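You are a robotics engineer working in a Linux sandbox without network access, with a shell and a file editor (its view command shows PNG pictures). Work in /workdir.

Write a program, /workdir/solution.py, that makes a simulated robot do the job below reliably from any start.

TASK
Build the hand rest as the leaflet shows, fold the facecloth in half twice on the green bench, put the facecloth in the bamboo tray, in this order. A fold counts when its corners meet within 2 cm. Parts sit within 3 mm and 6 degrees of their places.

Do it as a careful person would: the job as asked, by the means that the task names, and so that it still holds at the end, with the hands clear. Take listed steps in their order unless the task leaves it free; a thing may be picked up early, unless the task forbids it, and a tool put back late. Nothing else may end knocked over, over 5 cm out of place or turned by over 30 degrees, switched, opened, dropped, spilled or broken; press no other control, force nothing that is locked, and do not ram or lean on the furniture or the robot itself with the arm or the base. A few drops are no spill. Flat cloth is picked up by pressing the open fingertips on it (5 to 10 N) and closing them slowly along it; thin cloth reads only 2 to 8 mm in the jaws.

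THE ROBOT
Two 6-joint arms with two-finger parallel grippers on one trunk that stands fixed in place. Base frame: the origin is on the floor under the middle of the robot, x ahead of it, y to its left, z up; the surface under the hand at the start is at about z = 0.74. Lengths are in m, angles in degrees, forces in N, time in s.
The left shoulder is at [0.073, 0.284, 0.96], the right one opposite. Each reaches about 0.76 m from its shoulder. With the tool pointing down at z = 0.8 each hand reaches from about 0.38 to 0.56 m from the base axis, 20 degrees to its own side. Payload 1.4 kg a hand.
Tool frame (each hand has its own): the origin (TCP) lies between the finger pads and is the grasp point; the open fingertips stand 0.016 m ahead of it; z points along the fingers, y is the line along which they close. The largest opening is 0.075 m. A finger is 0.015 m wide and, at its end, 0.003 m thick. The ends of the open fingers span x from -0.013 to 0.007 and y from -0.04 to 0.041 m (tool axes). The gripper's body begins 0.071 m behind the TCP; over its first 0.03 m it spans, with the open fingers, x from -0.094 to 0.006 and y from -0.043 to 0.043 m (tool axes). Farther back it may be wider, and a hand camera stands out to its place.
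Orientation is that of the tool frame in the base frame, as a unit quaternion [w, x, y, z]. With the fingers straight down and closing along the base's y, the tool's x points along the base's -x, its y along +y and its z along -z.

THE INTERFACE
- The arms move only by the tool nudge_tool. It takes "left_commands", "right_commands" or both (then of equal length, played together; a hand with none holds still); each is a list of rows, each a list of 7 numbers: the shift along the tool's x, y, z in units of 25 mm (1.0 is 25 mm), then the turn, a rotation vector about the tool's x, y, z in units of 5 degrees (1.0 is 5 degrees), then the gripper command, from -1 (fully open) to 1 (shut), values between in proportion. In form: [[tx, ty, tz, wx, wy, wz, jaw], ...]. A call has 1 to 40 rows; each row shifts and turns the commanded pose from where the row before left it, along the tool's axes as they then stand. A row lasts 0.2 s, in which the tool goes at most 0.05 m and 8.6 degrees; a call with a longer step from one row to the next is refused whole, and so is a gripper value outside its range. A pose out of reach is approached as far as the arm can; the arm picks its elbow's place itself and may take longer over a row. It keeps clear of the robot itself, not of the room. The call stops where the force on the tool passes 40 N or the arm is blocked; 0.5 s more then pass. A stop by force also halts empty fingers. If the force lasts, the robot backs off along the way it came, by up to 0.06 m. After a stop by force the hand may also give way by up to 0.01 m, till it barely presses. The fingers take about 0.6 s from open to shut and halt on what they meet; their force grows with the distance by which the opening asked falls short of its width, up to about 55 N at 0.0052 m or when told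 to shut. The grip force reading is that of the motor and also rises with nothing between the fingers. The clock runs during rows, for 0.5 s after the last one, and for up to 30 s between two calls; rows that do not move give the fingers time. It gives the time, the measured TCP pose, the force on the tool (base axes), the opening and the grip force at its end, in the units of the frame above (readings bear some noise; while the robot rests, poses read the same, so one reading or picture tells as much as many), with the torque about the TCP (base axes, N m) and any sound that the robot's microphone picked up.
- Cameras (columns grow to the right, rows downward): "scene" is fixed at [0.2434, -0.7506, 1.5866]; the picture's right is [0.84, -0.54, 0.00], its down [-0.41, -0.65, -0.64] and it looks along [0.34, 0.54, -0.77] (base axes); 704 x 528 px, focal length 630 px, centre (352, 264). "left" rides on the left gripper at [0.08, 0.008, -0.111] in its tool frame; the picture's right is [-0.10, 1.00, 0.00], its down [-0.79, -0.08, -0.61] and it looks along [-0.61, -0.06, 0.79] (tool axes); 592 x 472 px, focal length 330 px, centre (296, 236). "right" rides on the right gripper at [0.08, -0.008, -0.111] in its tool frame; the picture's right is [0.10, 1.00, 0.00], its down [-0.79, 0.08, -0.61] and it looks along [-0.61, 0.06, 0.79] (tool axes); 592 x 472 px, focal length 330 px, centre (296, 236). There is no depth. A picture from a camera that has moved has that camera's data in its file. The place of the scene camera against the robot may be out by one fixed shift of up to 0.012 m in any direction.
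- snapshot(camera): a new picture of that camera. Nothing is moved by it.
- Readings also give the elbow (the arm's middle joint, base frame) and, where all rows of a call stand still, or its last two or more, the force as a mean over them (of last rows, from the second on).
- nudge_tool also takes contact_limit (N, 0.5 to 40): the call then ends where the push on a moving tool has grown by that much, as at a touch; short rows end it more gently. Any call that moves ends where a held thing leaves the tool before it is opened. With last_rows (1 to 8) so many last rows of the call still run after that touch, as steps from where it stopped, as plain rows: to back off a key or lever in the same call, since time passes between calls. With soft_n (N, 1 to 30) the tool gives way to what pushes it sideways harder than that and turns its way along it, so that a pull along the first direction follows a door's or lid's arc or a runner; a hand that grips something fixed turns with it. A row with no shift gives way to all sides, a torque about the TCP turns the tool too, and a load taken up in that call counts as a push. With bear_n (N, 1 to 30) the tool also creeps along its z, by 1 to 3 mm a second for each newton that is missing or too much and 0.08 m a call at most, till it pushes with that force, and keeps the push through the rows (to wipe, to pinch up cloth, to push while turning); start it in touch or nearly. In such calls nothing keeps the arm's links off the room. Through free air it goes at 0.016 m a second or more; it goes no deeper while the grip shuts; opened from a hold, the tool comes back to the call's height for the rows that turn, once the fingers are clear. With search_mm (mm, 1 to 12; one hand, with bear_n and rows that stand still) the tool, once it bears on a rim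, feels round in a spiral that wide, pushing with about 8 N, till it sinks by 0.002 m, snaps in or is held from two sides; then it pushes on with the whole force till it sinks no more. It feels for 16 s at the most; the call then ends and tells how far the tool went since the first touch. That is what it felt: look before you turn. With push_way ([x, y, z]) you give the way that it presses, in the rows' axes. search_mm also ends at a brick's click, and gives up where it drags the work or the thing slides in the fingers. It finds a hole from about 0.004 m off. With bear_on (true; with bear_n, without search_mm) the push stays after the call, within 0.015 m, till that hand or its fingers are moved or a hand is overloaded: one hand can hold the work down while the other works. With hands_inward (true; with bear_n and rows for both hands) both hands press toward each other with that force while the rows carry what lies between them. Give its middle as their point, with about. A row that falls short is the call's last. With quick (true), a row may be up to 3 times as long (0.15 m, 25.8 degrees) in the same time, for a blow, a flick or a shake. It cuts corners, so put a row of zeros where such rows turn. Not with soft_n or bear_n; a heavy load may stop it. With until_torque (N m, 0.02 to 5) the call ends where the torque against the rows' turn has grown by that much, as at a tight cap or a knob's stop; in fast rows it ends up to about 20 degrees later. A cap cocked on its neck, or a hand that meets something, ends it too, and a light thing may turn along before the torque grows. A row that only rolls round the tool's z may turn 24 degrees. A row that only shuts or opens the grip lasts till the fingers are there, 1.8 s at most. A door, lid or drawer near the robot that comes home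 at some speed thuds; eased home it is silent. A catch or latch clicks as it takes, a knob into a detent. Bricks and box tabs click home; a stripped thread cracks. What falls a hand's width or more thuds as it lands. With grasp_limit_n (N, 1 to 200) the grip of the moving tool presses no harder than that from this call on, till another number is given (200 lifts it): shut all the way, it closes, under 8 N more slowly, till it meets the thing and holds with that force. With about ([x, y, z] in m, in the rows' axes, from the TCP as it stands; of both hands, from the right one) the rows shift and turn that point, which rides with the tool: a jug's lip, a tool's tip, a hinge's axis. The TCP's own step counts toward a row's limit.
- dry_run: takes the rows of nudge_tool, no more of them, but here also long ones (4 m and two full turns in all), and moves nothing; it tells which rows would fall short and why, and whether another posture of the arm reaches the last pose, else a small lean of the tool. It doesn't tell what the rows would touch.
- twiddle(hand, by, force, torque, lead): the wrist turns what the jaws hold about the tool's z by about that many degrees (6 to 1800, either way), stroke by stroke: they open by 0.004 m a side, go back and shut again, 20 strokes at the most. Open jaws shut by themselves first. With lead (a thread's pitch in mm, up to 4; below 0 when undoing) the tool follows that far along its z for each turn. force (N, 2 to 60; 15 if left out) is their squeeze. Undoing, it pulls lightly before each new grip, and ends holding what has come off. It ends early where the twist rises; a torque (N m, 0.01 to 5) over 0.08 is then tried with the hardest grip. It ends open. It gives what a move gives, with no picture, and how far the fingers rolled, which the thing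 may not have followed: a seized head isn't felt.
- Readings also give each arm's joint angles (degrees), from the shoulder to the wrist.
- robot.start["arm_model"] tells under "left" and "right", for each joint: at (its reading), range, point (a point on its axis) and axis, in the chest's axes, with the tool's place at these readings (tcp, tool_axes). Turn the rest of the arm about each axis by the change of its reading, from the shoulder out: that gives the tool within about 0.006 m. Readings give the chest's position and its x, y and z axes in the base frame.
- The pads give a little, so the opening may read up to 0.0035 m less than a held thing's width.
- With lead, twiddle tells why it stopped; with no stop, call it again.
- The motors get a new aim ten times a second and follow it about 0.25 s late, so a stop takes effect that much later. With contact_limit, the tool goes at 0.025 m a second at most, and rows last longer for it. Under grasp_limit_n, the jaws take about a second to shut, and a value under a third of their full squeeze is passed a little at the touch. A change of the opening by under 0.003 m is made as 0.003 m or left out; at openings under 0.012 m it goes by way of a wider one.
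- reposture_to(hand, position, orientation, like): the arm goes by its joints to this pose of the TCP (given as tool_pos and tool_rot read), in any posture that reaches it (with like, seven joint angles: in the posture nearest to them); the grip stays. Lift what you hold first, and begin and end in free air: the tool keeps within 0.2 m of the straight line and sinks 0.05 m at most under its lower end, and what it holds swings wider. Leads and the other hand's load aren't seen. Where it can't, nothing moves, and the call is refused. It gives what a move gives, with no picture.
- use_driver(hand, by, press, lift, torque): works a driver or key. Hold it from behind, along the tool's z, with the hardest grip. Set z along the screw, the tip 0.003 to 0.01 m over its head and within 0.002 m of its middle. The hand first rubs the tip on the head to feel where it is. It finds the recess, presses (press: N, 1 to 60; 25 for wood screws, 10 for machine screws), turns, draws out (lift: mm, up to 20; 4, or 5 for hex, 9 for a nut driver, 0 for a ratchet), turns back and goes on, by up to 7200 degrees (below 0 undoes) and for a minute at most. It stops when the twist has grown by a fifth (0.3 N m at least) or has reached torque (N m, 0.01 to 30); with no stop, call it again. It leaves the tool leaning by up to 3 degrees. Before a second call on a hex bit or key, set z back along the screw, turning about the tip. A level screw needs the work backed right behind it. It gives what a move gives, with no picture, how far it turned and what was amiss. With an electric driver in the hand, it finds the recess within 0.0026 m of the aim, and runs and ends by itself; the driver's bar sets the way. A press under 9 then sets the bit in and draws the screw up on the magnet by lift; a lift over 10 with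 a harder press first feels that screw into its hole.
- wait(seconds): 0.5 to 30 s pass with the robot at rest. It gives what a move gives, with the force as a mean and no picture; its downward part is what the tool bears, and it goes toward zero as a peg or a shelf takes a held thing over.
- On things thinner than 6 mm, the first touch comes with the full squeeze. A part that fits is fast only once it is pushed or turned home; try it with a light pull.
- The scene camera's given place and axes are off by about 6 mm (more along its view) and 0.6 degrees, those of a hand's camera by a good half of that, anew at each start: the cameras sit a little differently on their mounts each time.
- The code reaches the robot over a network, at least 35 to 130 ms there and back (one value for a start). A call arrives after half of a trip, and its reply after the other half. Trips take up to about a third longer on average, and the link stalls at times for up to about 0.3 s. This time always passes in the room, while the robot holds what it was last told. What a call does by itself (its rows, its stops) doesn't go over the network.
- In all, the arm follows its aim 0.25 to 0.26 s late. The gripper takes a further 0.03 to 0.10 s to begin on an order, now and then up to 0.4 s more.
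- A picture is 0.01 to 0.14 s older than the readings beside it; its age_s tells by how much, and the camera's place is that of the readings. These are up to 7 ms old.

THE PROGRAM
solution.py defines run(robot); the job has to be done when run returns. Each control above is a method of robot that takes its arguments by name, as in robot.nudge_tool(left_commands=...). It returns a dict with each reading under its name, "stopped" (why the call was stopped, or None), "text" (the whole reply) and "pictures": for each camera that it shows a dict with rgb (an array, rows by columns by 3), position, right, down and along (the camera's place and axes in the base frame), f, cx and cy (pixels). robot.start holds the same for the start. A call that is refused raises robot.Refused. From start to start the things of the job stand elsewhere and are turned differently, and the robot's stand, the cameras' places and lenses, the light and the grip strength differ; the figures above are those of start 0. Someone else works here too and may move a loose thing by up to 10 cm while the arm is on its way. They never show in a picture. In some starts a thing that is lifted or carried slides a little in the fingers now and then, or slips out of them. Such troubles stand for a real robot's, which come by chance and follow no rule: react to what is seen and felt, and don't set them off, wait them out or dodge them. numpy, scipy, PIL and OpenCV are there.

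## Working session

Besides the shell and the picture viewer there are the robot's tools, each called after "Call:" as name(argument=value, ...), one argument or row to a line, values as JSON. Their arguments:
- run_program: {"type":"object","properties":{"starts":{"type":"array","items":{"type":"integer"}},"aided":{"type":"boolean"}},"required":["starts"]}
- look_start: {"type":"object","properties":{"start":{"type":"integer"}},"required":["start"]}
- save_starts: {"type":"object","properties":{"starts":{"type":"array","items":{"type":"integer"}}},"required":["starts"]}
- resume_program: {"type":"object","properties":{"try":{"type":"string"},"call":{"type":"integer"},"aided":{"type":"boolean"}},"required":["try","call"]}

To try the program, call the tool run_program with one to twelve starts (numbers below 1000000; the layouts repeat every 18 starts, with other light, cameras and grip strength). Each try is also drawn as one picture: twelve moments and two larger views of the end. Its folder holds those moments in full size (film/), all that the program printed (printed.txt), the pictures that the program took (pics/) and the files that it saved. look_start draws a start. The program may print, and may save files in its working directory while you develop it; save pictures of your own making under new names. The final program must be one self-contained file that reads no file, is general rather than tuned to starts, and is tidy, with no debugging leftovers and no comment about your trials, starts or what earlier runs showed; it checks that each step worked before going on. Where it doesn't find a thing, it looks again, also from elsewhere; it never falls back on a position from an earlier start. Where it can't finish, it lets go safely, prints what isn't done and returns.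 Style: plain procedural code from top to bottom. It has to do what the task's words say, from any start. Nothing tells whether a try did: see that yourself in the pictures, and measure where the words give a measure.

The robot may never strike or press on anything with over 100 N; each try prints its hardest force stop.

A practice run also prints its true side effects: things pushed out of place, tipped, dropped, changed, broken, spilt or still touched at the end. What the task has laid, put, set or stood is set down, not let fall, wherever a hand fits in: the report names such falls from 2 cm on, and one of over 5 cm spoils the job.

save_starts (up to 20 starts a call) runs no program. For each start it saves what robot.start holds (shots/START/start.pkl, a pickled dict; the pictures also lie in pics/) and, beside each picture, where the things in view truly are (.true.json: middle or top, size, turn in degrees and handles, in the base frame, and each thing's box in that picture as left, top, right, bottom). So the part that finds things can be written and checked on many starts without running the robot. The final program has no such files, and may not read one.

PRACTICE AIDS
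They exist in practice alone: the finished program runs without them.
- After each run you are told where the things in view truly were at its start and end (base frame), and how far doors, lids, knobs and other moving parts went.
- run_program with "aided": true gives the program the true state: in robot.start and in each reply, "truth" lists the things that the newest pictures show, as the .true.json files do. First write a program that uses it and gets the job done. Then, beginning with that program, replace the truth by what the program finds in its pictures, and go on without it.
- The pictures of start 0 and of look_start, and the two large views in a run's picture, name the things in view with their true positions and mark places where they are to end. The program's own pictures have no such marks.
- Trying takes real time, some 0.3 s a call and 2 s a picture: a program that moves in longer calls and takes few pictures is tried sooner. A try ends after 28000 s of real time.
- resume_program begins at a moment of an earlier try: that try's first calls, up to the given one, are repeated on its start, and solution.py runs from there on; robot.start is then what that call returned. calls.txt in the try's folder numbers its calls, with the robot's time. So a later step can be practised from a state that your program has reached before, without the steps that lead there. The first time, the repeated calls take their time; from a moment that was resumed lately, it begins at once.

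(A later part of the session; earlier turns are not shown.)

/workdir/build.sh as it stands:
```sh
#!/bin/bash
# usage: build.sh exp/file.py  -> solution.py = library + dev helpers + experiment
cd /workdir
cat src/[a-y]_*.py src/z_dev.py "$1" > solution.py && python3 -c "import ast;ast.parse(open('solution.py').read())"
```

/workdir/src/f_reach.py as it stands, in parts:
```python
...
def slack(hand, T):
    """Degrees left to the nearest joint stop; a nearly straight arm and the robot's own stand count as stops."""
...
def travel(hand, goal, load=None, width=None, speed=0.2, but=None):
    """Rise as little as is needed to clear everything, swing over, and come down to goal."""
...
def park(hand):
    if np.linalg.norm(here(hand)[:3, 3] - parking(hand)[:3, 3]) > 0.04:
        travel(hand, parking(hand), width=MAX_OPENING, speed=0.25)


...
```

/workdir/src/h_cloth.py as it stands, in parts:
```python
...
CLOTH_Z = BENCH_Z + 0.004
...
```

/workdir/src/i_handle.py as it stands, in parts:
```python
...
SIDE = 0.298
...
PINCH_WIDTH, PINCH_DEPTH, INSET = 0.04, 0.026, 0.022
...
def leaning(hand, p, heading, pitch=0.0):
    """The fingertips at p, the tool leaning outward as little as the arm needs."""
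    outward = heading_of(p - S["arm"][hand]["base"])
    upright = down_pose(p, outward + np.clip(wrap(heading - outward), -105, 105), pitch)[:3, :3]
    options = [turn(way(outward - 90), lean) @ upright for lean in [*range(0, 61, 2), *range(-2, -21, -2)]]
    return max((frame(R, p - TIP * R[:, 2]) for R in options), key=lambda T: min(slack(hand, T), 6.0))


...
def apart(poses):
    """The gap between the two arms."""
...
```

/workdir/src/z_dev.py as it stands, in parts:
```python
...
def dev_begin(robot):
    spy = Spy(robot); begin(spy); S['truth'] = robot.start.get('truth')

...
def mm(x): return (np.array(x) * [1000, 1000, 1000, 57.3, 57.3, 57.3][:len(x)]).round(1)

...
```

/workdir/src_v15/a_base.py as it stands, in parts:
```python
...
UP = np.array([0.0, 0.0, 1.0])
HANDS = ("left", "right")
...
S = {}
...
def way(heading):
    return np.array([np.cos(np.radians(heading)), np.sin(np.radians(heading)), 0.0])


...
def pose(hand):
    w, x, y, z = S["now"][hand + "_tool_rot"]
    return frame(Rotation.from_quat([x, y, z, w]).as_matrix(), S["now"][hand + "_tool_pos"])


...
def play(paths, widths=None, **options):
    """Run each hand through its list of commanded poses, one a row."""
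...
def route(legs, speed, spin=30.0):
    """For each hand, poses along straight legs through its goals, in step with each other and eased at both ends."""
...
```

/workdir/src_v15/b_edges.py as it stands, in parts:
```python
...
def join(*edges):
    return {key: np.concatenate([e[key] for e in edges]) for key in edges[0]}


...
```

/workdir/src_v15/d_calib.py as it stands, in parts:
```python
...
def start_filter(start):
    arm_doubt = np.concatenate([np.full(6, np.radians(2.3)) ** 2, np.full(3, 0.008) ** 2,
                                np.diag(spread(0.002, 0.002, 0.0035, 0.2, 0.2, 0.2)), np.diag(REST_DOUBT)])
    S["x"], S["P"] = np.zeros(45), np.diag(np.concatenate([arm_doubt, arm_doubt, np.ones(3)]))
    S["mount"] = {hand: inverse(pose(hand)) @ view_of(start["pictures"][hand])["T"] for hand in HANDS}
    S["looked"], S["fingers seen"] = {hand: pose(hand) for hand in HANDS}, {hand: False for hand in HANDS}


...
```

```bash
cd /workdir; cat src/f_reach.py src/d_calib.py src/c_things.py
```

```text
# ---------------------------------------------------------------- moving among things

def box_points(low, high, step):
    grid = np.stack(np.meshgrid(*[np.linspace(a, b, int((b - a) / step) + 2) for a, b in zip(low, high)]), -1).reshape(-1, 3)
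    return grid[(np.isclose(grid, low) | np.isclose(grid, high)).any(1)]


FINGER_POINTS = np.vstack([FINGER_OUT[:1], FINGER_IN[:2], walk(FINGER_OUT, 0.008)[0], walk(FINGER_IN, 0.008)[0]])
BODY_POINTS = np.vstack([box_points((-0.094, -0.055, -0.10), (0.008, 0.055, -0.071), 0.022),
                         box_points((-0.08, -0.036, -0.21), (-0.008, 0.036, -0.13), 0.04),
                         box_points((0.03, -0.025, -0.135), (0.10, 0.025, -0.095), 0.03)])


def gripper_points(width):
    finger = FINGER_POINTS + [0, width / 2, 0]
    return np.vstack([finger, finger * [1, -1, 1], BODY_POINTS])


OPEN_GRIPPER = gripper_points(MAX_OPENING)


def slack(hand, T):
    """Degrees left to the nearest joint stop; a nearly straight arm and the robot's own stand count as stops."""
    arm, (q, stretch), points = S["arm"][hand], joints(hand, T), apply(T, OPEN_GRIPPER)
    q = q - np.degrees(S["x"][ARM[hand]][JOINTS]) * [arm["sign"], 1, 1, 1, arm["sign"], arm["sign"]]
    stand = np.maximum(np.maximum(points[:, 0] - 0.167, points[:, 2] - 0.877), np.abs(points[:, 1]) - 0.425).min()
    column = np.linalg.norm(points[:, :2] - arm["base"][:2], axis=1).min() - 0.078
    return min((q - arm["range"][:, 0]).min(), (arm["range"][:, 1] - q).min(), 150 - q[2], 1000 * min(stretch - 0.008, stand, column))


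def within_reach(hand, T):
    """T, with the tool leaning outward as little as the arm needs to get there."""
    axis = way(heading_of(T[:3, 3] - S["arm"][hand]["base"]) - 90)
    options = [frame(turn(axis, lean) @ T[:3, :3], T[:3, 3]) for lean in range(0, 43, 3)]
    return max(options, key=lambda P: min(slack(hand, P), 3.0))


def obstacles(but=None):
    if not S["bamboo"]:
        return []
    return part_boxes(but) + [(tray() @ frame(np.eye(3), middle), size) for middle, size in TRAY_BOXES]


def clearance(points, boxes):
    """The least distance from these points to the boxes and the bench."""
    least = points[:, 2].min() - BENCH_Z
    for B, size in boxes:
        gap = np.abs((points - B[:3, 3]) @ B[:3, :3]) - np.array(size) / 2
        least = min(least, (np.linalg.norm(np.maximum(gap, 0), axis=1) + np.minimum(gap.max(1), 0)).min())
    return least


def go(hand, *goals, **options):
    """Straight legs to true poses."""
    return move(hand, *[reading_for(hand, goal) for goal in goals], **options)


def travel(hand, goal, load=None, width=None, speed=0.2, but=None):
    """Rise as little as is needed to clear everything, swing over, and come down to goal."""
    boxes, points = obstacles(but), gripper_points(max(S["jaw"][hand], opening(hand), width or 0))
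    if S["cloth"]:
        boxes.append((frame(np.eye(3), S["cloth"]["middle"]), (0.36, 0.36, 0.07)))
    points = points if load is None else np.vstack([points, load])
    for _ in range(3):
        start = here(hand)
        for height in np.arange(min(start[2, 3], goal[2, 3]), 1.2, 0.01):
            A, B = (within_reach(hand, shifted(T, UP * (height - T[2, 3]))) if height > T[2, 3] else T for T in (start, goal))
            path = sweep(hand, A, B)
            checks = [blend(P, Q, s) for P, Q in zip([A] + path, path) for s in (0, 0.5, 1)]
            if all(clearance(apply(T, points), boxes) > 0.014 for T in checks):
                break
        A, B = reading_for(hand, A), reading_for(hand, B)
        if height > start[2, 3] and width and start[2, 3] < BENCH_Z + 0.06:
            move(hand, A, speed=speed)
        reply = move(hand, *[A][:int(height > start[2, 3])], *sweep(hand, A, B), speed=speed, width=width)
        if not (reply["short"] or reply["stopped"]) or np.linalg.norm(pose(hand)[:3, 3] - B[:3, 3]) < 0.02:
            return go(hand, goal, speed=speed) if height > goal[2, 3] else reply
    return reply


def correct(hand, goal):
    """Add what the soft arm still lacks of goal to its command."""
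    miss = offset(pose(hand), reading_for(hand, goal))
    return move(hand, S["aim"][hand] @ nudge(miss), speed=0.06)


def settle(hand, goal, within=0.0012, tries=3):
    for _ in range(tries):
        miss = offset(here(hand), goal)
        if np.linalg.norm(miss[:3]) + 0.04 * np.linalg.norm(miss[3:]) < within or correct(hand, goal)["stopped"]:
            break


def ease_off(hand):
    """Take the push off what the hand bears on: a stop on touch sets its command to where it is."""
    for _ in range(3):
        if move(hand, shifted(S["aim"][hand], -0.008 * UP), speed=0.02, contact_limit=0.5)["stopped"]:
            break


def rise(hand, height, speed=0.08):
    """Lift straight up by at least about this much."""
    top = pose(hand)[2, 3] + height
    for _ in range(4):
        if pose(hand)[2, 3] < top - 0.006:
            reply = move(hand, shifted(S["aim"][hand], (top - pose(hand)[2, 3]) * UP), speed=speed)
            if reply["stopped"] or reply["short"]:
                break


def vantage(hand, target, distance, swing=0.0):
    """A pose from which the hand's camera sees target above the fingers, or as near to one as the arm gets."""
    base, options = S["arm"][hand]["base"], []
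    for more in np.arange(0, 0.3, 0.03):
        for pitch in range(-20, 45, 5):
            T = down_pose([0, 0, 0], heading_of(target - base) + swing, pitch)
            T = shifted(T, target - apply(T @ S["mount"][hand], (distance + more) * unit([0, -0.27, 1])))
            room = min(slack(hand, T) - 8, 500 * (np.linalg.norm((T[:3, 3] - base)[:2]) - 0.16), 500 * (T[0, 3] - 0.16))
            options.append((abs(pitch) + 300 * more - 20 * min(room, 0), T))
    return min(options, key=lambda option: option[0])[1]


def parking(hand):
    base = S["arm"][hand]["base"]
    heading = 45 * np.sign(base[1])
    return down_pose(base * [1, 1, 0] + 0.24 * way(heading) + 0.97 * UP, heading)


def park(hand):
    if np.linalg.norm(here(hand)[:3, 3] - parking(hand)[:3, 3]) > 0.04:
        travel(hand, parking(hand), width=MAX_OPENING, speed=0.25)


def other(hand):
    return HANDS[1 - HANDS.index(hand)]


# ---------------------------------------------------------------- where the hands truly are
# A Kalman filter keeps, for each arm, the errors of its joint readings, of its base, of its camera's mount and
# a rest that changes with the posture; and the tray's place. Every picture of the tray improves them.

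JOINTS, BASE, MOUNT, REST = slice(0, 6), slice(6, 9), slice(9, 15), slice(15, 21)
ARM = dict(left=slice(0, 21), right=slice(21, 42))
TRAY = slice(42, 45)
REST_DOUBT = spread(0.0015, 0.0015, 0.0015, 0.3, 0.3, 0.3)
FIT_DOUBT = spread(0.0003, 0.0003, 0.0004, 0.12, 0.12, 0.05)


def true_pose(hand, T, x=None):
    """Where the tool is when it reads T."""
    x = (S["x"] if x is None else x)[ARM[hand]]
    T, rest = bent(hand, T, x[JOINTS]), nudge(x[REST])
    return frame(rest[:3, :3] @ T[:3, :3], T[:3, 3] + x[BASE] + rest[:3, 3])


def reading_for(hand, goal):
    """What the tool reads when it truly is at goal."""
    T = goal
    for _ in range(3):
        T = goal @ inverse(true_pose(hand, T)) @ T
    return T


def here(hand):
    return true_pose(hand, pose(hand))


def mount(hand, x=None):
    return S["mount"][hand] @ nudge((S["x"] if x is None else x)[ARM[hand]][MOUNT])


def tray(x=None):
    px, py, yaw = (S["x"] if x is None else x)[TRAY]
    return frame(turn(UP, np.degrees(yaw)), [px, py, BENCH_Z + TRAY_SIZE[2] / 2])


def loosen(part, doubt, keep=1.0):
    """Let a part of the filter's state fade toward zero and grow less sure."""
    S["x"][part] *= keep
    S["P"][part, :] *= keep
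    S["P"][:, part] *= keep
    S["P"][part, part] += doubt


def sensitivity(place, x):
    """How the pose place(x) changes with each entry of the state."""
    T = place(x)
    return np.column_stack([offset(T, place(x + 1e-6 * e)) / 1e-6 for e in np.eye(len(x))])


def learn(view, edges, place, blockers=(), start=None, need=0.6, hop=0.0, tries=10):
    """Fit a shape whose pose in the camera should be place(state); a good fit improves the state."""
    x, P = S["x"], S["P"]
    H = sensitivity(place, x)
    doubt, T = H @ P @ H.T + FIT_DOUBT, view["T"] @ place(x)
    fit = best_fit(view, edges, T, doubt, blockers, tries, max(0.85, need), hop=hop) if start is None else \
        fit_edges(view, edges, start, doubt, blockers, (2.5, 1.5, 1.0), T)
    fit["good"] = fit["share"] > need and fit["count"] >= 40
    if fit["good"]:
        gain = P @ H.T @ np.linalg.inv(doubt)
        error = offset(T, fit["T"])
        wanted = place(x) @ nudge(H @ gain @ error + offset(T @ nudge(error), fit["T"]))
        S["x"] = x + gain @ error
        S["x"] = S["x"] + gain @ offset(place(S["x"]), wanted)
        S["P"] = P - gain @ (doubt - fit["doubt"]) @ gain.T
    return fit


def start_filter(start):
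    arm_doubt = np.concatenate([np.full(6, np.radians(2.3)) ** 2, np.full(3, 0.008) ** 2,
                                np.diag(spread(0.002, 0.002, 0.0035, 0.2, 0.2, 0.2)), np.diag(REST_DOUBT)])
    S["x"], S["P"] = np.zeros(45), np.diag(np.concatenate([arm_doubt, arm_doubt, np.ones(3)]))
    S["mount"] = {hand: inverse(pose(hand)) @ view_of(start["pictures"][hand])["T"] for hand in HANDS}
    S["looked"], S["fingers seen"] = {hand: pose(hand) for hand in HANDS}, {hand: False for hand in HANDS}


def placed(view):
    """Give a hand's picture the best known place of its camera."""
    view["tool"] = true_pose(view["hand"], view["read"])
    view["T"] = view["tool"] @ mount(view["hand"])
    return view


def hand_view(hand, picture):
    moved = offset(S["looked"][hand], pose(hand))
    keep = np.exp(-np.linalg.norm(moved[:3]) / 0.25 - np.linalg.norm(moved[3:]) / 1.2 - 0.01)
    first = ARM[hand].start
    loosen(slice(first + REST.start, first + REST.stop), (1 - keep ** 2) * REST_DOUBT, keep)
    S["looked"][hand] = pose(hand)
    view = dict(view_of(picture), hand=hand, read=pose(hand))
    if not S["fingers seen"][hand] and opening(hand) > 0.07:
        S["fingers seen"][hand] = learn(dict(view, T=S["mount"][hand]), finger_edges(opening(hand)),
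                                        lambda x: inverse(mount(hand, x)), need=0.9)["good"]
    mask_gripper(view, mount(hand), opening(hand))
    return placed(view)


def look(hand):
    return hand_view(hand, S["robot"].snapshot(camera=hand)["pictures"][hand])


def see_tray(view, blockers=(), start=None, need=0.7, tries=10):
    """Fit the tray in a hand's picture and learn from it."""
    hand = view["hand"]
    loosen(TRAY, np.diag([0.0002, 0.0002, 0.001]) ** 2)
    fit = learn(view, TRAY_EDGES, lambda x: inverse(true_pose(hand, view["read"], x) @ mount(hand, x)) @ tray(x),
                blockers, start, need, 0.007, tries)
    placed(view)
    return fit


def feel_bench(hand, height):
    """Learn from fingertips that bear on something at this height."""
    def tip_height(x):
        return apply(true_pose(hand, pose(hand), x), [0, 0, TIP])[2]
    H = np.array([tip_height(S["x"] + 1e-6 * e) - tip_height(S["x"]) for e in np.eye(len(S["x"]))]) / 1e-6
    gain = S["P"] @ H / (H @ S["P"] @ H + 0.004 ** 2)
    S["x"] = S["x"] + gain * (height - tip_height(S["x"]))
    S["P"] = S["P"] - np.outer(gain, H @ S["P"])


# ---------------------------------------------------------------- the kit (each frame in the middle of its part)

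BENCH_Z = 0.74
TRAY_SIZE = (0.235, 0.286, 0.022)
WELL_SIZE, WELL_MIDDLE, WELL_FLOOR = (0.219, 0.209), (0.0, -0.031), -0.004
HOLES, HOLE_WIDTH = ((-0.0697, 0.1105), (0.0697, 0.1105)), 0.0243
POCKETS, POCKET_SIZE = ((-0.0507, 0.0), (0.0507, 0.0)), (0.0813, 0.0396)
SIZE = dict(leg=(0.0228, 0.0228, 0.070), bridge=(0.198, 0.0495, 0.019), cushion=(0.080, 0.038, 0.024))

TRAY_EDGES = join(
    edge(ring(TRAY_SIZE[:2], 0.0115, 0.0099)), edge(ring((0.234, 0.2855), 0.0115, -0.011), facing=1),
    edge(ring(WELL_SIZE, 0.006, 0.0098, WELL_MIDDLE), bright=1),
    *[edge(ring((HOLE_WIDTH, HOLE_WIDTH), HOLE_WIDTH / 2, 0.0095, hole), bright=1) for hole in HOLES])
TOP_EDGES = dict(bridge=join(*[edge(ring(POCKET_SIZE, 0.0, 0.008, pocket, 0.003), bright=1) for pocket in POCKETS]),
                 cushion=edge(ring(SIZE["cushion"][:2], 0.003, -0.007, step=0.003), facing=1, bright=-1))


def body(size, layers):
    """Points on a convex part, from its layers: height, inset and corner radius."""
    angles = [way(a) for a in np.arange(0, 360, 10) + 5]
    return np.array([np.sign(d) * [size[0] / 2 - inset - r, size[1] / 2 - inset - r, 0] + r * d + z * UP
                     for z, inset, r in layers for d in angles])


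SURFACE = dict(
    leg=body(SIZE["leg"], [(s * z, inset, 0.0114 - inset) for s in (-1, 1) for z, inset in ((0.035, 0.0015), (0.0335, 0))]),
    bridge=body(SIZE["bridge"], [(-0.0095, 0, 0.005), (0.0088, 0, 0.005), (0.0095, 0.0007, 0.0043)]),
    cushion=body(SIZE["cushion"], [(-0.0115, 0.0002, 0.003), (-0.007, 0, 0.003), (0.006, 0.0006, 0.006),
                                   (0.009, 0.0015, 0.005), (0.011, 0.004, 0.003), (0.0117, 0.007, 0.0)]))


def edges_of(kind, squeeze=1.0):
    """The edges of a part as a function of the eye's place; squeeze: the share of its width left in a grip."""
    scale = np.array([1.0, squeeze, 1.0])

    def edges(eye):
        outline = silhouette(SURFACE[kind] * scale, eye, 0.002 if kind == "leg" else 0.003)
        if kind in TOP_EDGES and eye[2] > 0.02:
            return join(outline, dict(TOP_EDGES[kind], p=TOP_EDGES[kind]["p"] * scale))
        return outline
    return edges


# The places in the order of the leaflet: the part, its middle in the tray's frame and how deep it sinks in.
SEATS = [("leg", (*HOLES[0], 0.031), 0.015), ("leg", (*HOLES[1], 0.031), 0.015), ("bridge", (0.0, HOLES[0][1], 0.065), 0.0105),
         ("cushion", (POCKETS[0][0], HOLES[0][1], 0.081), 0.0055), ("cushion", (POCKETS[1][0], HOLES[0][1], 0.081), 0.0055)]
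TRAY_BOXES = [((0, 0.108, 0), (0.235, 0.070, 0.022)), ((0, -0.139, 0), (0.235, 0.008, 0.022)), ((0, 0, -0.0075), (0.235, 0.286, 0.007)),
              ((-0.1135, 0, 0), (0.008, 0.286, 0.022)), ((0.1135, 0, 0), (0.008, 0.286, 0.022))]
```

```bash
cd /workdir; cat exp/lay.py | head -40; python3 exp/lay.py 2>&1 | head -30; cat dev.py; cat exp/l1.sh; cat exp/f1.py; ls runs | tail -15
```

```text
exec(open('/workdir/dev.py').read())
def layout(s):
    if os.path.exists(f'/workdir/exp/layout{s}.pkl'): return load(f'/workdir/exp/layout{s}.pkl')
    out={}
    for d in glob.glob('/workdir/runs/*_start*'):
        if int(d.split('start')[1])%18==s:
            for f in sorted(glob.glob(d+'/snap_*'))[:14]:
                for t in load(f).get('truth') or []:
                    if t['name']!='facecloth': out.setdefault(t['name']+(' top' if 'top' in t and 'centre' not in t else ''),t)
    for f in glob.glob(f'/workdir/shots/{s}/pics/*.true.json')+glob.glob(f'/workdir/shots/{s}/*.true.json'):
        j=json.load(open(f)); j=j if isinstance(j,list) else j.get('things',j)
        for t in j:
            key=t['name']+(' top' if 'top' in t and 'centre' not in t else '')
            out[key]=t
    pickle.dump(out,open(f'/workdir/exp/layout{s}.pkl','wb'))
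    return out
def rect(c,yaw,size): return apply(frame(turn(UP,yaw),c),[[a*size[0]/2,b*size[1]/2,0] for a,b in ((1,1),(-1,1),(-1,-1),(1,-1))])
def px(p): p=np.asarray(p); return np.round(np.stack([(0.75-p[...,1])*280,(1.0-p[...,0])*280],-1)).astype(np.int32)
def plan_picture(L):
    im=np.full((290,390,3),40,np.uint8)
    b=L['green bench top']; cv2.fillConvexPoly(im,px(rect(b['top'],b['yaw'],(0.847,0.695))),(60,150,90))
    t=L['bamboo tray']; cv2.fillConvexPoly(im,px(rect(t['centre'],t['yaw'],TRAY_SIZE)),(200,160,80))
    cv2.fillConvexPoly(im,px(rect(apply(tframe(t),[0,0.1105,0]),t['yaw'],SIZE['bridge'])),(90,50,30))
    if 'hand rest leaflet' in L:
        l=L['hand rest leaflet']; cv2.fillConvexPoly(im,px(rect(l['centre'],l['yaw'],l['size'])),(240,240,240))
    if 'facecloth' in L: cv2.fillConvexPoly(im,px(np.array(L['facecloth']['corners'])),(255,80,160))
    for y in (0.3,-0.3):
        cv2.circle(im,tuple(px([0.06,y]).tolist()),6,(0,0,0),-1)
        for r in (0.47,0.6): cv2.circle(im,tuple(px([0.06,y]).tolist()),int(r*280),(0,0,200),1)
    return im
if __name__=='__main__':
    ims=[]
    for s in range(18):
        L=layout(s); ims.append(plan_picture(L))
    sheet(ims,'/workdir/pics/a.png',4,1.0,list(range(18)))
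import glob, pickle, json, sys, os
src=''.join(open(f).read() for f in sorted(glob.glob('/workdir/src/[a-y]_*.py')))
exec(compile(src,'lib','exec'))
np.set_printoptions(precision=4, suppress=True, linewidth=200)
def load(f): return pickle.load(open(f,'rb'))
def start(s): return load(f'/workdir/shots/{s}/start.pkl')
class _R: pass
_r=_R(); _r.start=start(0); begin(_r); start_filter(_r.start)
def sheet(ims, path, cols=3, scale=1.0, labels=None):
    h=max(i.shape[0] for i in ims); w=max(i.shape[1] for i in ims)
    rows=(len(ims)+cols-1)//cols
    M=np.zeros((rows*h,cols*w,3),np.uint8)
    for k,i in enumerate(ims):
        if i.ndim==2: i=np.dstack([i]*3)
        M[(k//cols)*h:(k//cols)*h+i.shape[0],(k%cols)*w:(k%cols)*w+i.shape[1]]=i
        if labels: cv2.putText(M,str(labels[k]),((k%cols)*w+4,(k//cols)*h+int(14/scale)),cv2.FONT_HERSHEY_SIMPLEX,0.45/scale,(255,255,0),max(1,int(1/scale)))
    if scale!=1: M=cv2.resize(M,None,fx=scale,fy=scale,interpolation=cv2.INTER_AREA if scale<1 else cv2.INTER_CUBIC)
    cv2.imwrite(path,M[...,::-1])
def tframe(t): return frame(turn(UP,t['yaw']), t['centre'])
def things(r,name): return [t for t in r['truth'] if t['name']==name and 'centre' in t]
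def rview(r):
    S['now']=r['now']
    return view_of(r['pic']) if r['cam']=='scene' else hand_view(r['cam'],r['pic'])
def restart(s):
    st=start(s) if isinstance(s,int) else s
    _r.start=st; begin(_r); start_filter(st)
def draw(v, items, k=2, rows=None, mask=False):
    im=cv2.resize(v['rgb'],None,fx=k,fy=k,interpolation=cv2.INTER_CUBIC)
    if mask:
        cs,_=cv2.findContours(cv2.resize(v['free'],None,fx=k,fy=k,interpolation=cv2.INTER_NEAREST),cv2.RETR_LIST,cv2.CHAIN_APPROX_NONE); cv2.drawContours(im,cs,-1,(255,0,255),1)
    for it in items:
        X,u,a,b=seen_edges(v,it[0],it[1],it[2] if len(it)>2 else [])
        for q in u: cv2.circle(im,tuple(np.round(((q+0.5)*k-0.5)*16).astype(int)),int(16*max(1,k/2)),it[3] if len(it)>3 else (0,60,255),-1,cv2.LINE_AA,4)
    return im[:int(rows*k)] if rows else im
NAME={'brass leg':'leg','walnut bridge':'bridge','wrist cushion':'cushion'}
def calls(d):
    out=[]
    with open(d+'/calls.pkl','rb') as f:
        try:
            while True: out.append(pickle.load(f))
        except EOFError: return out
def recall(f):
    """restore the program's state at a snapshot and give the view"""
    r=load(f); S['fingers seen']=dict(left=True,right=True); S.update(r['S']); S['truth']=r['truth']
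    if isinstance(S.get('built'),list): S['built']=dict(enumerate(S['built']))
    return r,rview(r)
def log(*a): pass
def mm(x): return (np.array(x)*[1000,1000,1000,57.3,57.3,57.3][:len(x)]).round(1)
def in_tray(k): return []
def off_truth(*a): return ''
def show(*a): pass
S.update(loose=[],built={},bamboo={})
#!/bin/bash
# l1.sh run starts : compact cloth log
for s in ${2//,/ }; do echo "== $s"; grep -v -E 'survey|meet |target|locate|loose|TRUTH hang' /workdir/runs/$1_start$s/log.txt | sed -E 's/TRUTH state //; s/top [0-9.]* \[\[.*\]\] sides/sides/; s/ +/ /g; s/shut (left|right) \[[^]]*\] \[[^]]*\]/shut/; s/^\[ ?[0-9.]*\]//; s/seize (l|r)[a-z]* \[[^]]*\]/\1/; s/need \[[^]]*\]//; s/(\[[ -]*0\.[0-9]{2})[0-9]* +(-?0\.[0-9]{2})[0-9]* *\]/\1 \2]/g; s/([0-9])\. /\1 /g; s/([0-9])\.\]/\1]/g; s/laid .*/laid/' | tr '\n' ' ' | sed -E 's/ +/ /g; s/ (open [0-9.]* sides)/\n\1/g; s/TRUTH//g' | cut -c1-${W:-330}; echo; done
# corner offsets in the cloth's own axes at each TRUTH line from the first 'pinched' on: f1.py run starts
import re,sys,ast,numpy as np
for s in sys.argv[2].split(','):
    L=[(m.group(1),np.array(ast.literal_eval(m.group(2)),float)) for m in re.finditer(r'TRUTH (\w+) open \S+ top \S+ (\[\[.*?\]\])',open(f'/workdir/runs/{sys.argv[1]}_start{s}/log.txt').read())]
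    k=[i for i,l in enumerate(L) if l[0]=='pinched']
    if not k: print(s,'no fold'); continue
    C=L[k[0]-1][1]; a=np.array([np.cos(-0.3),np.sin(-0.3),0]); l=np.cross([0,0,1],a)
    o=[int(np.argmax(C@(u*a+v*l))) for u,v in ((-1,-1),(1,-1),(1,1),(-1,1))]
    a=C[o[1]]+C[o[2]]-C[o[0]]-C[o[3]]; a[2]=0; a/=np.linalg.norm(a); R=np.array([a,np.cross([0,0,1],a),[0,0,1]])
    out=[]
    for tag,C in L[k[0]:]:
        C=C[o]@R.T; f=lambda v:'(%d,%d,%d)'%tuple(v)
        if tag=='pinched' and np.linalg.norm(C[0]-C[1])>200: continue
        out.append(tag+(' R'+f(C[0]-C[1])+' L'+f(C[3]-C[2]) if np.linalg.norm(C[2]-C[1])>230 else ' '+f(C[0]-C[1])+f(C[3]-C[1])+f(C[2]-C[1])))
    print(s,'|'.join(out))
023_start3
024_start3
025_start3
026_start0
026_start13
026_start14
026_start15
026_start16
026_start2
026_start3
026_start5
026_start6
026_start7
026_start8
026_start9
```

View /workdir/start0/pics/000_scene.png

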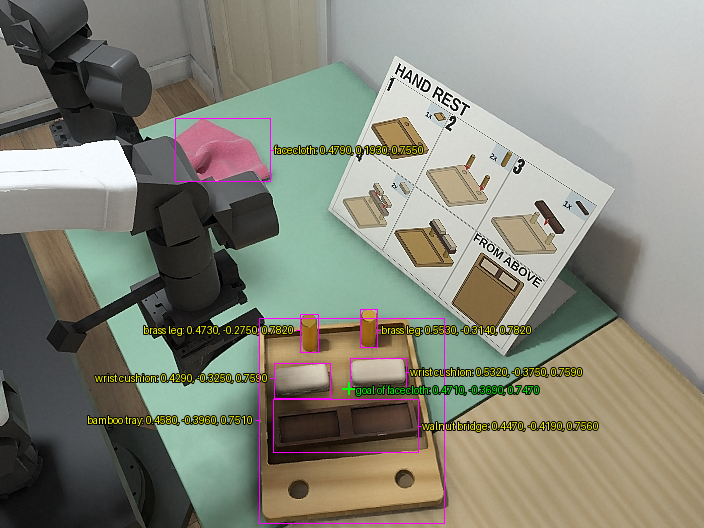

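```bash
cd /workdir; rm -f pics/a.png; python3 exp/lay.py; ls -la pics/a.png
```

```text
-rw-r--r-- 1 agent agent 168711 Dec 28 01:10 pics/a.png
```

View /workdir/pics/a.png

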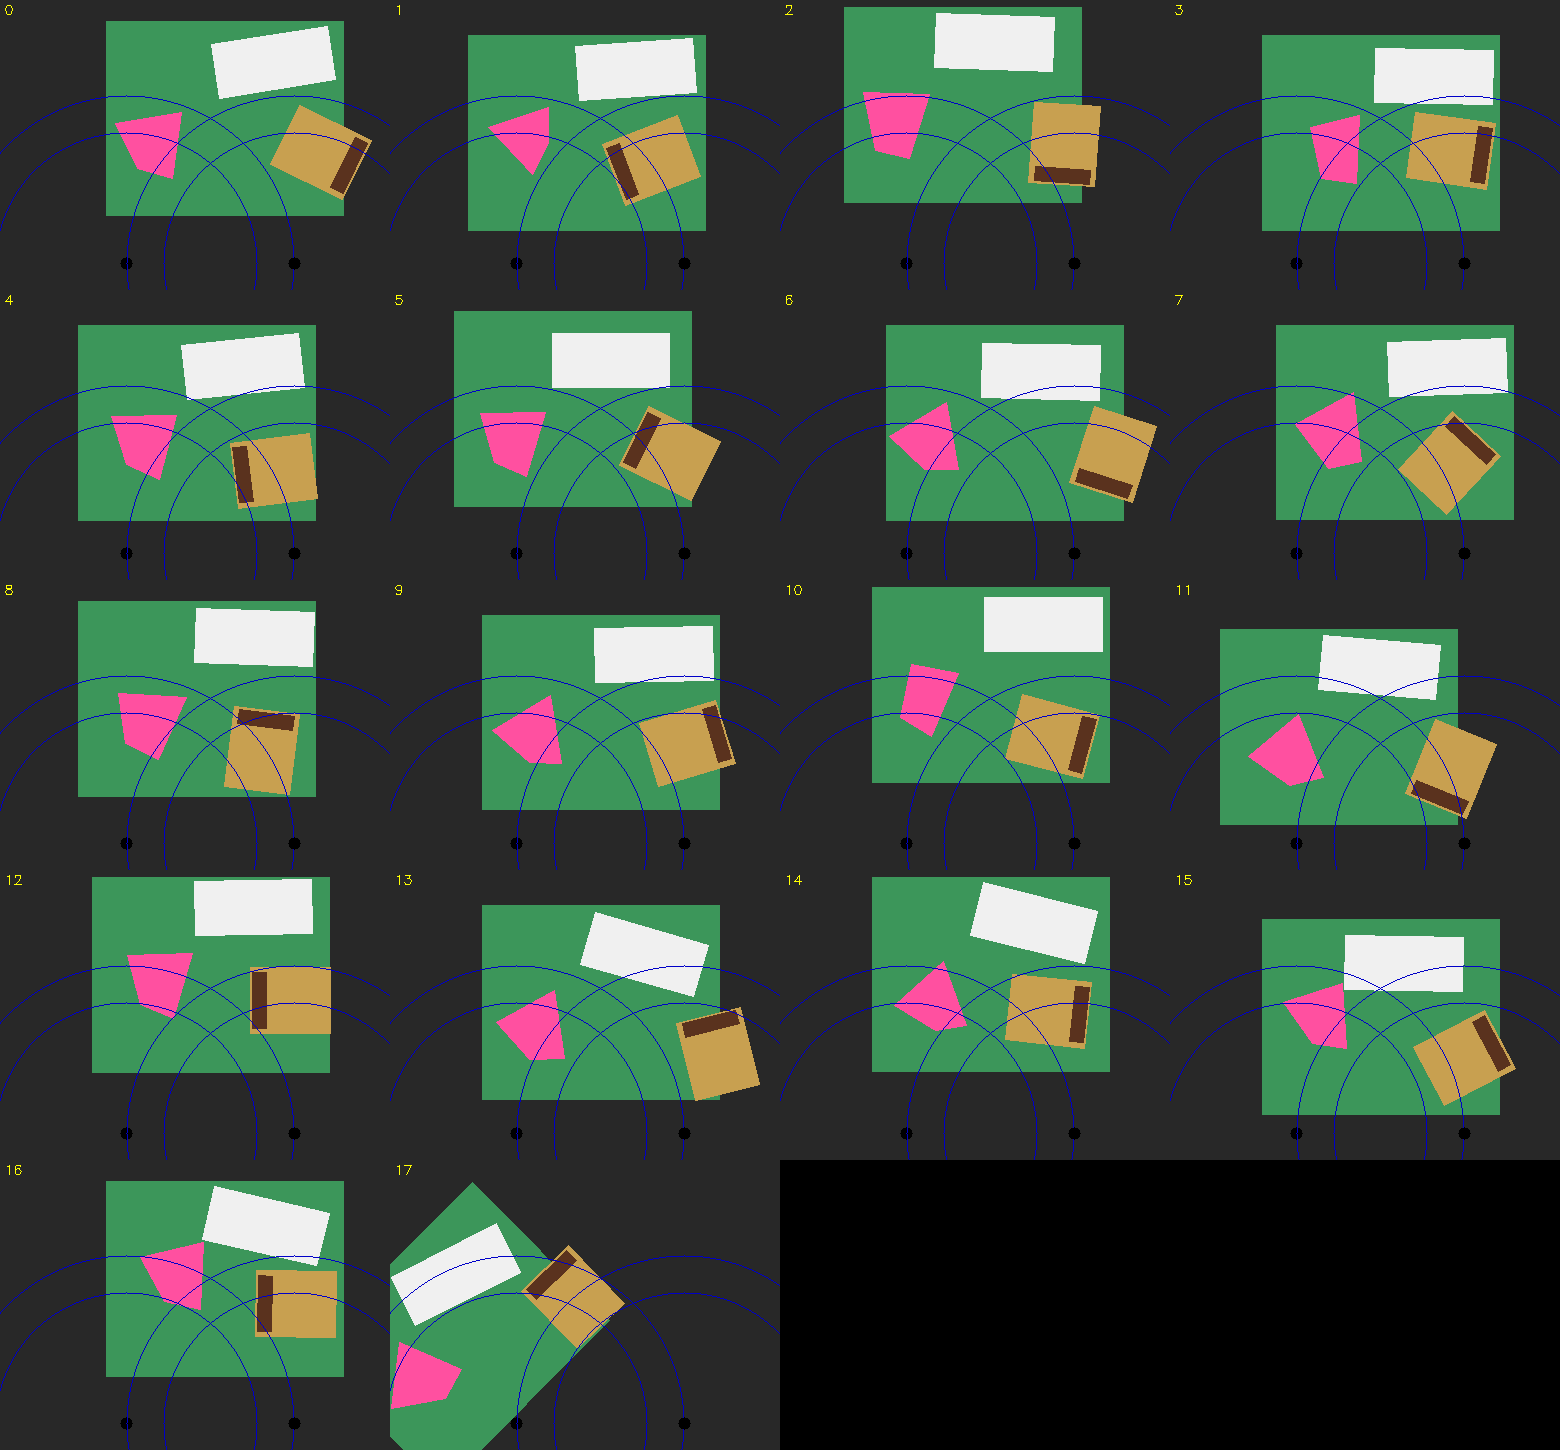

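```bash
cd /workdir; cat > exp/k30.py <<'EOF'
exec(open('/workdir/dev.py').read())
S['x']=np.zeros(45)
def lean_of(T): return np.degrees(np.arccos(-T[2,2]))
def test(x0,y0,yaw):
    a,l=way(yaw),way(yaw+90); c0=np.array([x0,y0,CLOTH_Z])
    out=[]
    for s,z in ((-0.036,0.305),(-0.016,0.265),(0.039,0.225),(0.109,0.165),(0.18,0.095),(0.12,0.075),(0.06,0.055),(0.016,0.009)):
        P={'right':leaning('right',c0+INSET*a+s*l+z*UP,yaw,0),'left':leaning('left',c0+(SIDE-INSET)*a+s*l+z*UP,yaw,0)}
        out.append('%d/%d s%d/%d g%d'%(lean_of(P['left']),lean_of(P['right']),slack('left',P['left']),slack('right',P['right']),1000*apart(P)))
    print(x0,y0,yaw,' | '.join(out))
    out=[]
    for s,z in ((0.02,0.0),(0.02,0.07),(0.03,0.14),(0.1,0.1),(0.2,0.015),(0.28,0.015)):
        P={'right':leaning('right',c0+INSET*l+s*a+z*UP,yaw+90,30),'left':leaning('left',c0+(0.15-INSET)*l+s*a+z*UP,yaw-90,30)}
        out.append('%d/%d s%d/%d g%d'%(lean_of(P['left']),lean_of(P['right']),slack('left',P['left']),slack('right',P['right']),1000*apart(P)))
    print('     fold2',' | '.join(out))
for p in ((0.28,0.0,0),(0.28,0.05,0),(0.28,0.10,0),(0.28,0.14,0),(0.28,0.05,10),(0.28,0.10,-10),(0.28,0.10,-20),(0.31,0.05,0),(0.31,0.02,15)):
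    test(*p)
EOF
python3 exp/k30.py
```

```text
0.28 0.0 0 50/15 s13/7 g23 | 42/9 s7/8 g6 | 34/6 s14/6 g-11 | 21/6 s11/9 g-5 | 12/14 s9/13 g-6 | 14/0 s8/6 g-18 | 17/0 s9/29 g-2 | 21/0 s14/35 g-7
     fold2 29/29 s9/30 g6 | 29/29 s14/34 g6 | 29/29 s26/45 g6 | 29/29 s37/53 g6 | 29/29 s46/48 g6 | 29/34 s21/12 g15
0.28 0.05 0 44/17 s6/8 g21 | 37/12 s9/7 g5 | 29/9 s13/6 g-11 | 17/14 s7/7 g1 | 9/21 s8/7 g-7 | 12/9 s12/9 g-12 | 14/0 s9/18 g-13 | 15/0 s9/35 g1
     fold2 29/29 s6/41 g6 | 29/29 s12/45 g6 | 29/29 s24/51 g6 | 29/29 s35/51 g6 | 29/29 s38/22 g6 | 29/38 s26/6 g21
0.28 0.1 0 42/20 s14/6 g20 | 34/15 s8/8 g1 | 25/17 s9/11 g-3 | 15/23 s7/11 g-9 | 9/31 s12/8 g-10 | 9/20 s12/11 g-3 | 12/8 s14/13 g-12 | 12/0 s9/20 g-13
     fold2 29/29 s6/54 g6 | 29/29 s12/58 g6 | 29/29 s24/48 g6 | 29/29 s31/46 g6 | 29/32 s30/10 g12 | 29/45 s26/12 g33
0.28 0.14 0 38/23 s7/9 g20 | 31/20 s10/7 g1 | 23/23 s9/8 g-4 | 15/29 s12/6 g-16 | 9/39 s12/6 g-17 | 8/27 s8/12 g0 | 9/14 s14/6 g-14 | 9/6 s11/14 g-15
     fold2 29/29 s8/65 g6 | 29/29 s13/58 g6 | 29/29 s22/44 g6 | 29/29 s23/21 g6 | 29/37 s24/10 g22 | 29/50 s22/10 g43
0.28 0.05 10 39/17 s6/6 g19 | 34/14 s12/8 g2 | 23/12 s11/9 g1 | 12/14 s12/8 g13 | 1/21 s13/14 g4 | 3/9 s12/11 g-4 | 8/0 s12/16 g-4 | 9/0 s8/29 g17
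     fold2 25/29 s6/44 g-3 | 27/29 s7/48 g1 | 29/29 s16/46 g6 | 29/29 s24/44 g6 | 29/32 s44/12 g11 | 29/43 s42/7 g27
0.28 0.1 -10 43/20 s11/9 g17 | 37/14 s12/6 g0 | 29/15 s9/9 g-8 | 21/23 s10/14 g-18 | 15/31 s9/6 g-19 | 15/20 s13/13 g-13 | 15/6 s10/9 g-27 | 15/0 s8/28 g-29
     fold2 29/29 s16/51 g6 | 29/29 s21/55 g6 | 29/29 s22/52 g6 | 29/29 s23/53 g6 | 29/29 s24/25 g6 | 30/37 s9/10 g22
0.28 0.1 -20 46/17 s12/8 g8 | 39/14 s12/9 g0 | 34/14 s13/8 g-26 | 25/21 s8/10 g-46 | 21/31 s10/9 g-17 | 20/17 s9/9 g-24 | 20/3 s11/8 g-54 | 20/0 s13/31 g-46
     fold2 29/29 s13/49 g6 | 29/29 s13/52 g6 | 29/29 s13/55 g6 | 29/29 s16/58 g6 | 29/29 s18/59 g6 | 31/29 s13/9 g6
0.31 0.05 0 50/20 s11/9 g28 | 44/14 s13/7 g16 | 34/14 s6/10 g0 | 23/17 s6/9 g0 | 15/25 s6/11 g7 | 17/14 s11/11 g4 | 20/1 s8/10 g-9 | 21/0 s8/31 g-8
     fold2 29/29 s14/47 g6 | 29/29 s19/51 g6 | 29/29 s30/48 g6 | 29/29 s40/46 g6 | 29/31 s38/6 g9 | 31/44 s13/13 g32
0.31 0.02 15 46/20 s13/8 g31 | 37/14 s10/8 g9 | 27/12 s11/10 g0 | 14/12 s7/10 g22 | 3/17 s13/14 g14 | 6/6 s6/7 g5 | 12/0 s11/21 g13 | 15/0 s13/35 g5
     fold2 27/29 s6/46 g0 | 29/29 s7/50 g6 | 29/29 s19/41 g6 | 29/29 s27/37 g6 | 29/34 s46/10 g14 | 29/46 s47/8 g28
```

```bash
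cd /workdir; cat > exp/e18.py <<'EOF'

def lean_of(T): return np.degrees(np.arccos(-T[2,2]))
def tryit(tag, P):
    reply = play(route({h: [P[h]] for h in P}, 0.12))
    print(tag, 'gap', round(1000*apart(P)), 'now', round(1000*apart({h: pose(h) for h in HANDS})), 'miss', [mm(pose(h)[:3,3]-P[h][:3,3]).tolist() for h in HANDS], 'F', [S['now'][h+'_contact_force'] for h in HANDS], (reply['text'][:260] if reply['short'] or reply['stopped'] else ''))
def run(robot):
    dev_begin(robot); start_filter(S['robot'].start)
    S.update(loose=[], built={}, bamboo={}, bench=0, cloth=None)
    park('right'); park('left')
    S['jaw'] = dict(left=0.0, right=0.0)
    yaw = 0; a, l = way(yaw), way(yaw + 90); c0 = np.array([0.28, 0.07, CLOTH_Z + 0.06])
    travel('left', leaning('left', c0 + 0.2*l + 0.02*a + 0.2*UP, 90)); travel('right', leaning('right', c0 - 0.05*l + 0.02*a + 0.2*UP, 90))
    for s in (0.33, 0.66, 1):
        tryit('swing', {'right': leaning('right', c0 - 0.04*l + 0.02*a + 0.24*UP, 90 - 90*s, 10), 'left': leaning('left', c0 - 0.04*l + 0.02*a + 0.254*way(90 - 90*s) + 0.24*UP, 90 - 90*s)})
    for pr in (20, 10, 0):
        for s, z in ((0.039,0.165),(0.18,0.05),(0.06,0.0)):
            tryit(f'lay {pr} {s}', {'right': leaning('right', c0+INSET*a+s*l+z*UP, yaw, pr), 'left': leaning('left', c0+(SIDE-INSET)*a+s*l+z*UP, yaw, 0)})
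    tryit('up', {'right': leaning('right', c0+INSET*a-0.05*l+0.15*UP, 30, 10), 'left': leaning('left', c0+0.2*a+0.2*l+0.15*UP, 0, 0)})
    tryit('up', {'right': leaning('right', c0+0.05*a-0.05*l+0.1*UP, 90, 30), 'left': leaning('left', c0+0.05*a+0.22*l+0.1*UP, -90, 30)})
    for pitch, d in ((30, 0.14), (30, 0.106), (26, 0.106), (22, 0.106), (18, 0.106), (14, 0.106)):
        tryit(f'narrow {pitch} {d}', {'right': leaning('right', c0+0.05*a+0.02*l, 90, pitch), 'left': leaning('left', c0+0.05*a+(0.02+d)*l, -90, pitch)})
EOF
./build.sh exp/e18.py
```

```text
(no output)
```

Call:
run_program(
  starts=[0],
  aided=true,
)

```text
start 0: the program ran to its end; ended at 47 s after 24 calls; force stops 0; side effects: none; picture: runs/027_start0/film.png
truly, at the start (base frame, m): walnut bridge middle [0.447, -0.419, 0.756], turned 155.0 degrees; brass leg middle [0.553, -0.314, 0.782], turned -26.0 degrees; brass leg middle [0.473, -0.275, 0.782], turned -26.0 degrees; wrist cushion middle [0.532, -0.375, 0.759], turned 152.0 degrees; wrist cushion middle [0.429, -0.325, 0.759], turned 156.0 degrees; facecloth middle [0.479, 0.193, 0.755], its own corners [[0.428, 0.248, 0.743], [0.363, 0.136, 0.752], [0.596, 0.139, 0.743], [0.561, 0.338, 0.746]], 48% lying open; green bench top [0.578, -0.053, 0.74], turned -90.0 degrees; bamboo tray top [0.471, -0.369, 0.747], turned 154.0 degrees; bamboo tray middle [0.458, -0.396, 0.751], turned 154.0 degrees
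truly, at the end (base frame, m): walnut bridge middle [0.447, -0.419, 0.756], turned 155.0 degrees; brass leg middle [0.553, -0.314, 0.782], turned -26.0 degrees; brass leg middle [0.473, -0.275, 0.782], turned -26.0 degrees; wrist cushion middle [0.532, -0.375, 0.759], turned 152.0 degrees; wrist cushion middle [0.429, -0.325, 0.759], turned 156.0 degrees; facecloth middle [0.479, 0.193, 0.755], its own corners [[0.428, 0.248, 0.743], [0.363, 0.136, 0.752], [0.596, 0.139, 0.743], [0.561, 0.338, 0.746]], 48% lying open; green bench top [0.578, -0.053, 0.74], turned -90.0 degrees; bamboo tray top [0.471, -0.369, 0.747], turned 154.0 degrees
04]
left_opening: 0.0
left_finger_force: 42.7
left_joint angles: [17.7, 44.5, 0.0, 46.1, 63.2, 88.
lay 10 0.06 gap -24 now 8 miss [[-3.0, -4.6, 138.5], [0.4, -8.7, 127.8]] F [[2.6, -1.2, 1.1], [1.6, 4.8, 1.5]] t: 27.9
left_tool_pos: [0.5493, 0.1267, 0.958]
left_tool_rot: [0.205, 0.0, 0.976, -0.076]
left_contact_force: [2.6, -1.2, 1.1]
left_ft_torque: [0.03, -0.02, 0.04]
left_opening: 0.0
left_finger_force: 42.2
left_joint angles: [17.7, 44.9, 0.0, 48.4, 61.5, 88.9, 
lay 0 0.039 gap -9 now -8 miss [[0.2, 0.6, -1.9], [-1.8, 1.4, -1.8]] F [[4.8, -2.1, 1.4], [-2.8, -4.8, -2.6]] 
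lay 0 0.18 gap -6 now 6 miss [[-1.4, -57.7, 47.5], [0.6, -52.4, 44.1]] F [[4.6, -0.5, 1.6], [3.2, 3.9, 1.4]] t: 31.1
left_tool_pos: [0.5518, 0.1926, 0.9173]
left_tool_rot: [0.145, 0.0, 0.989, -0.04]
left_contact_force: [4.6, -0.5, 1.6]
left_ft_torque: [-0.01, 0.03, 0.05]
left_opening: 0.0
left_finger_force: 42.8
left_joint angles: [10.9, 50.1, 0.0, 46.8, 65.8, 88.6, 
lay 0 0.06 gap -12 now 3 miss [[-1.0, 34.3, 54.9], [-4.1, 29.1, 38.3]] F [[-3.0, 0.9, -0.3], [-3.3, -4.9, -1.1]] t: 32.6
left_tool_pos: [0.5513, 0.1656, 0.8744]
left_tool_rot: [0.129, 0.001, 0.991, -0.043]
left_contact_force: [-3.0, 0.9, -0.3]
left_ft_torque: [-0.01, 0.01, -0.03]
left_opening: 0.0
left_finger_force: 42.2
left_joint angles: [13.7, 54.0, 0.0, 49.3, 61.1, 8
up gap 118 now 117 miss [[0.9, -0.6, -4.4], [1.1, -0.4, -3.8]] F [[6.4, -1.2, 2.0], [0.8, 1.7, 0.7]] 
up gap 170 now 171 miss [[1.1, 0.5, -1.8], [-0.6, -3.0, -3.1]] F [[-0.1, -2.1, -0.2], [0.4, 0.2, 0.5]] 
narrow 30 0.14 gap 40 now 46 miss [[1.7, 1.4, -0.6], [-0.5, -5.5, -0.1]] F [[-1.0, -0.2, -0.3], [-0.5, -1.1, -0.2]] 
narrow 30 0.106 gap 6 now 12 miss [[0.3, 0.5, -0.6], [-0.5, -5.5, 0.1]] F [[-0.5, 0.4, -0.3], [-1.0, -0.5, -0.9]] 
narrow 26 0.106 gap -11 now -5 miss [[-0.1, 0.2, -1.7], [0.0, -3.9, 0.4]] F [[0.0, -0.1, -0.3], [-0.3, -0.9, 0.2]] 
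narrow 22 0.106 gap -21 now -15 miss [[-1.7, 5.6, -3.4], [-0.7, -11.7, -2.6]] F [[-0.7, 2.2, -0.4], [-2.3, -4.5, -0.4]] 
narrow 18 0.106 gap -23 now -20 miss [[-3.7, 13.5, -3.8], [-1.7, -20.5, -2.9]] F [[0.3, 5.7, -0.5], [-3.7, -8.6, 0.0]] 
narrow 14 0.106 gap -19 now -16 miss [[-4.5, 18.4, -4.4], [-3.1, -26.6, -4.0]] F [[0.8, 0.0, -0.2], [-0.2, 0.7, 0.8]] t: 47.4
left_tool_pos: [0.3255, 0.2183, 0.8151]
left_tool_rot: [0.083, 0.687, 0.716, -0.091]
left_contact_force: [0.8, 0.0, -0.2]
left_ft_torque: [0.05, 0.03, -0.02]
left_opening: 0.0
left_finger_force: 42.6
left_joint angles: [17.3, 12.8, 0.0, 129.4, 34.0, 76
```

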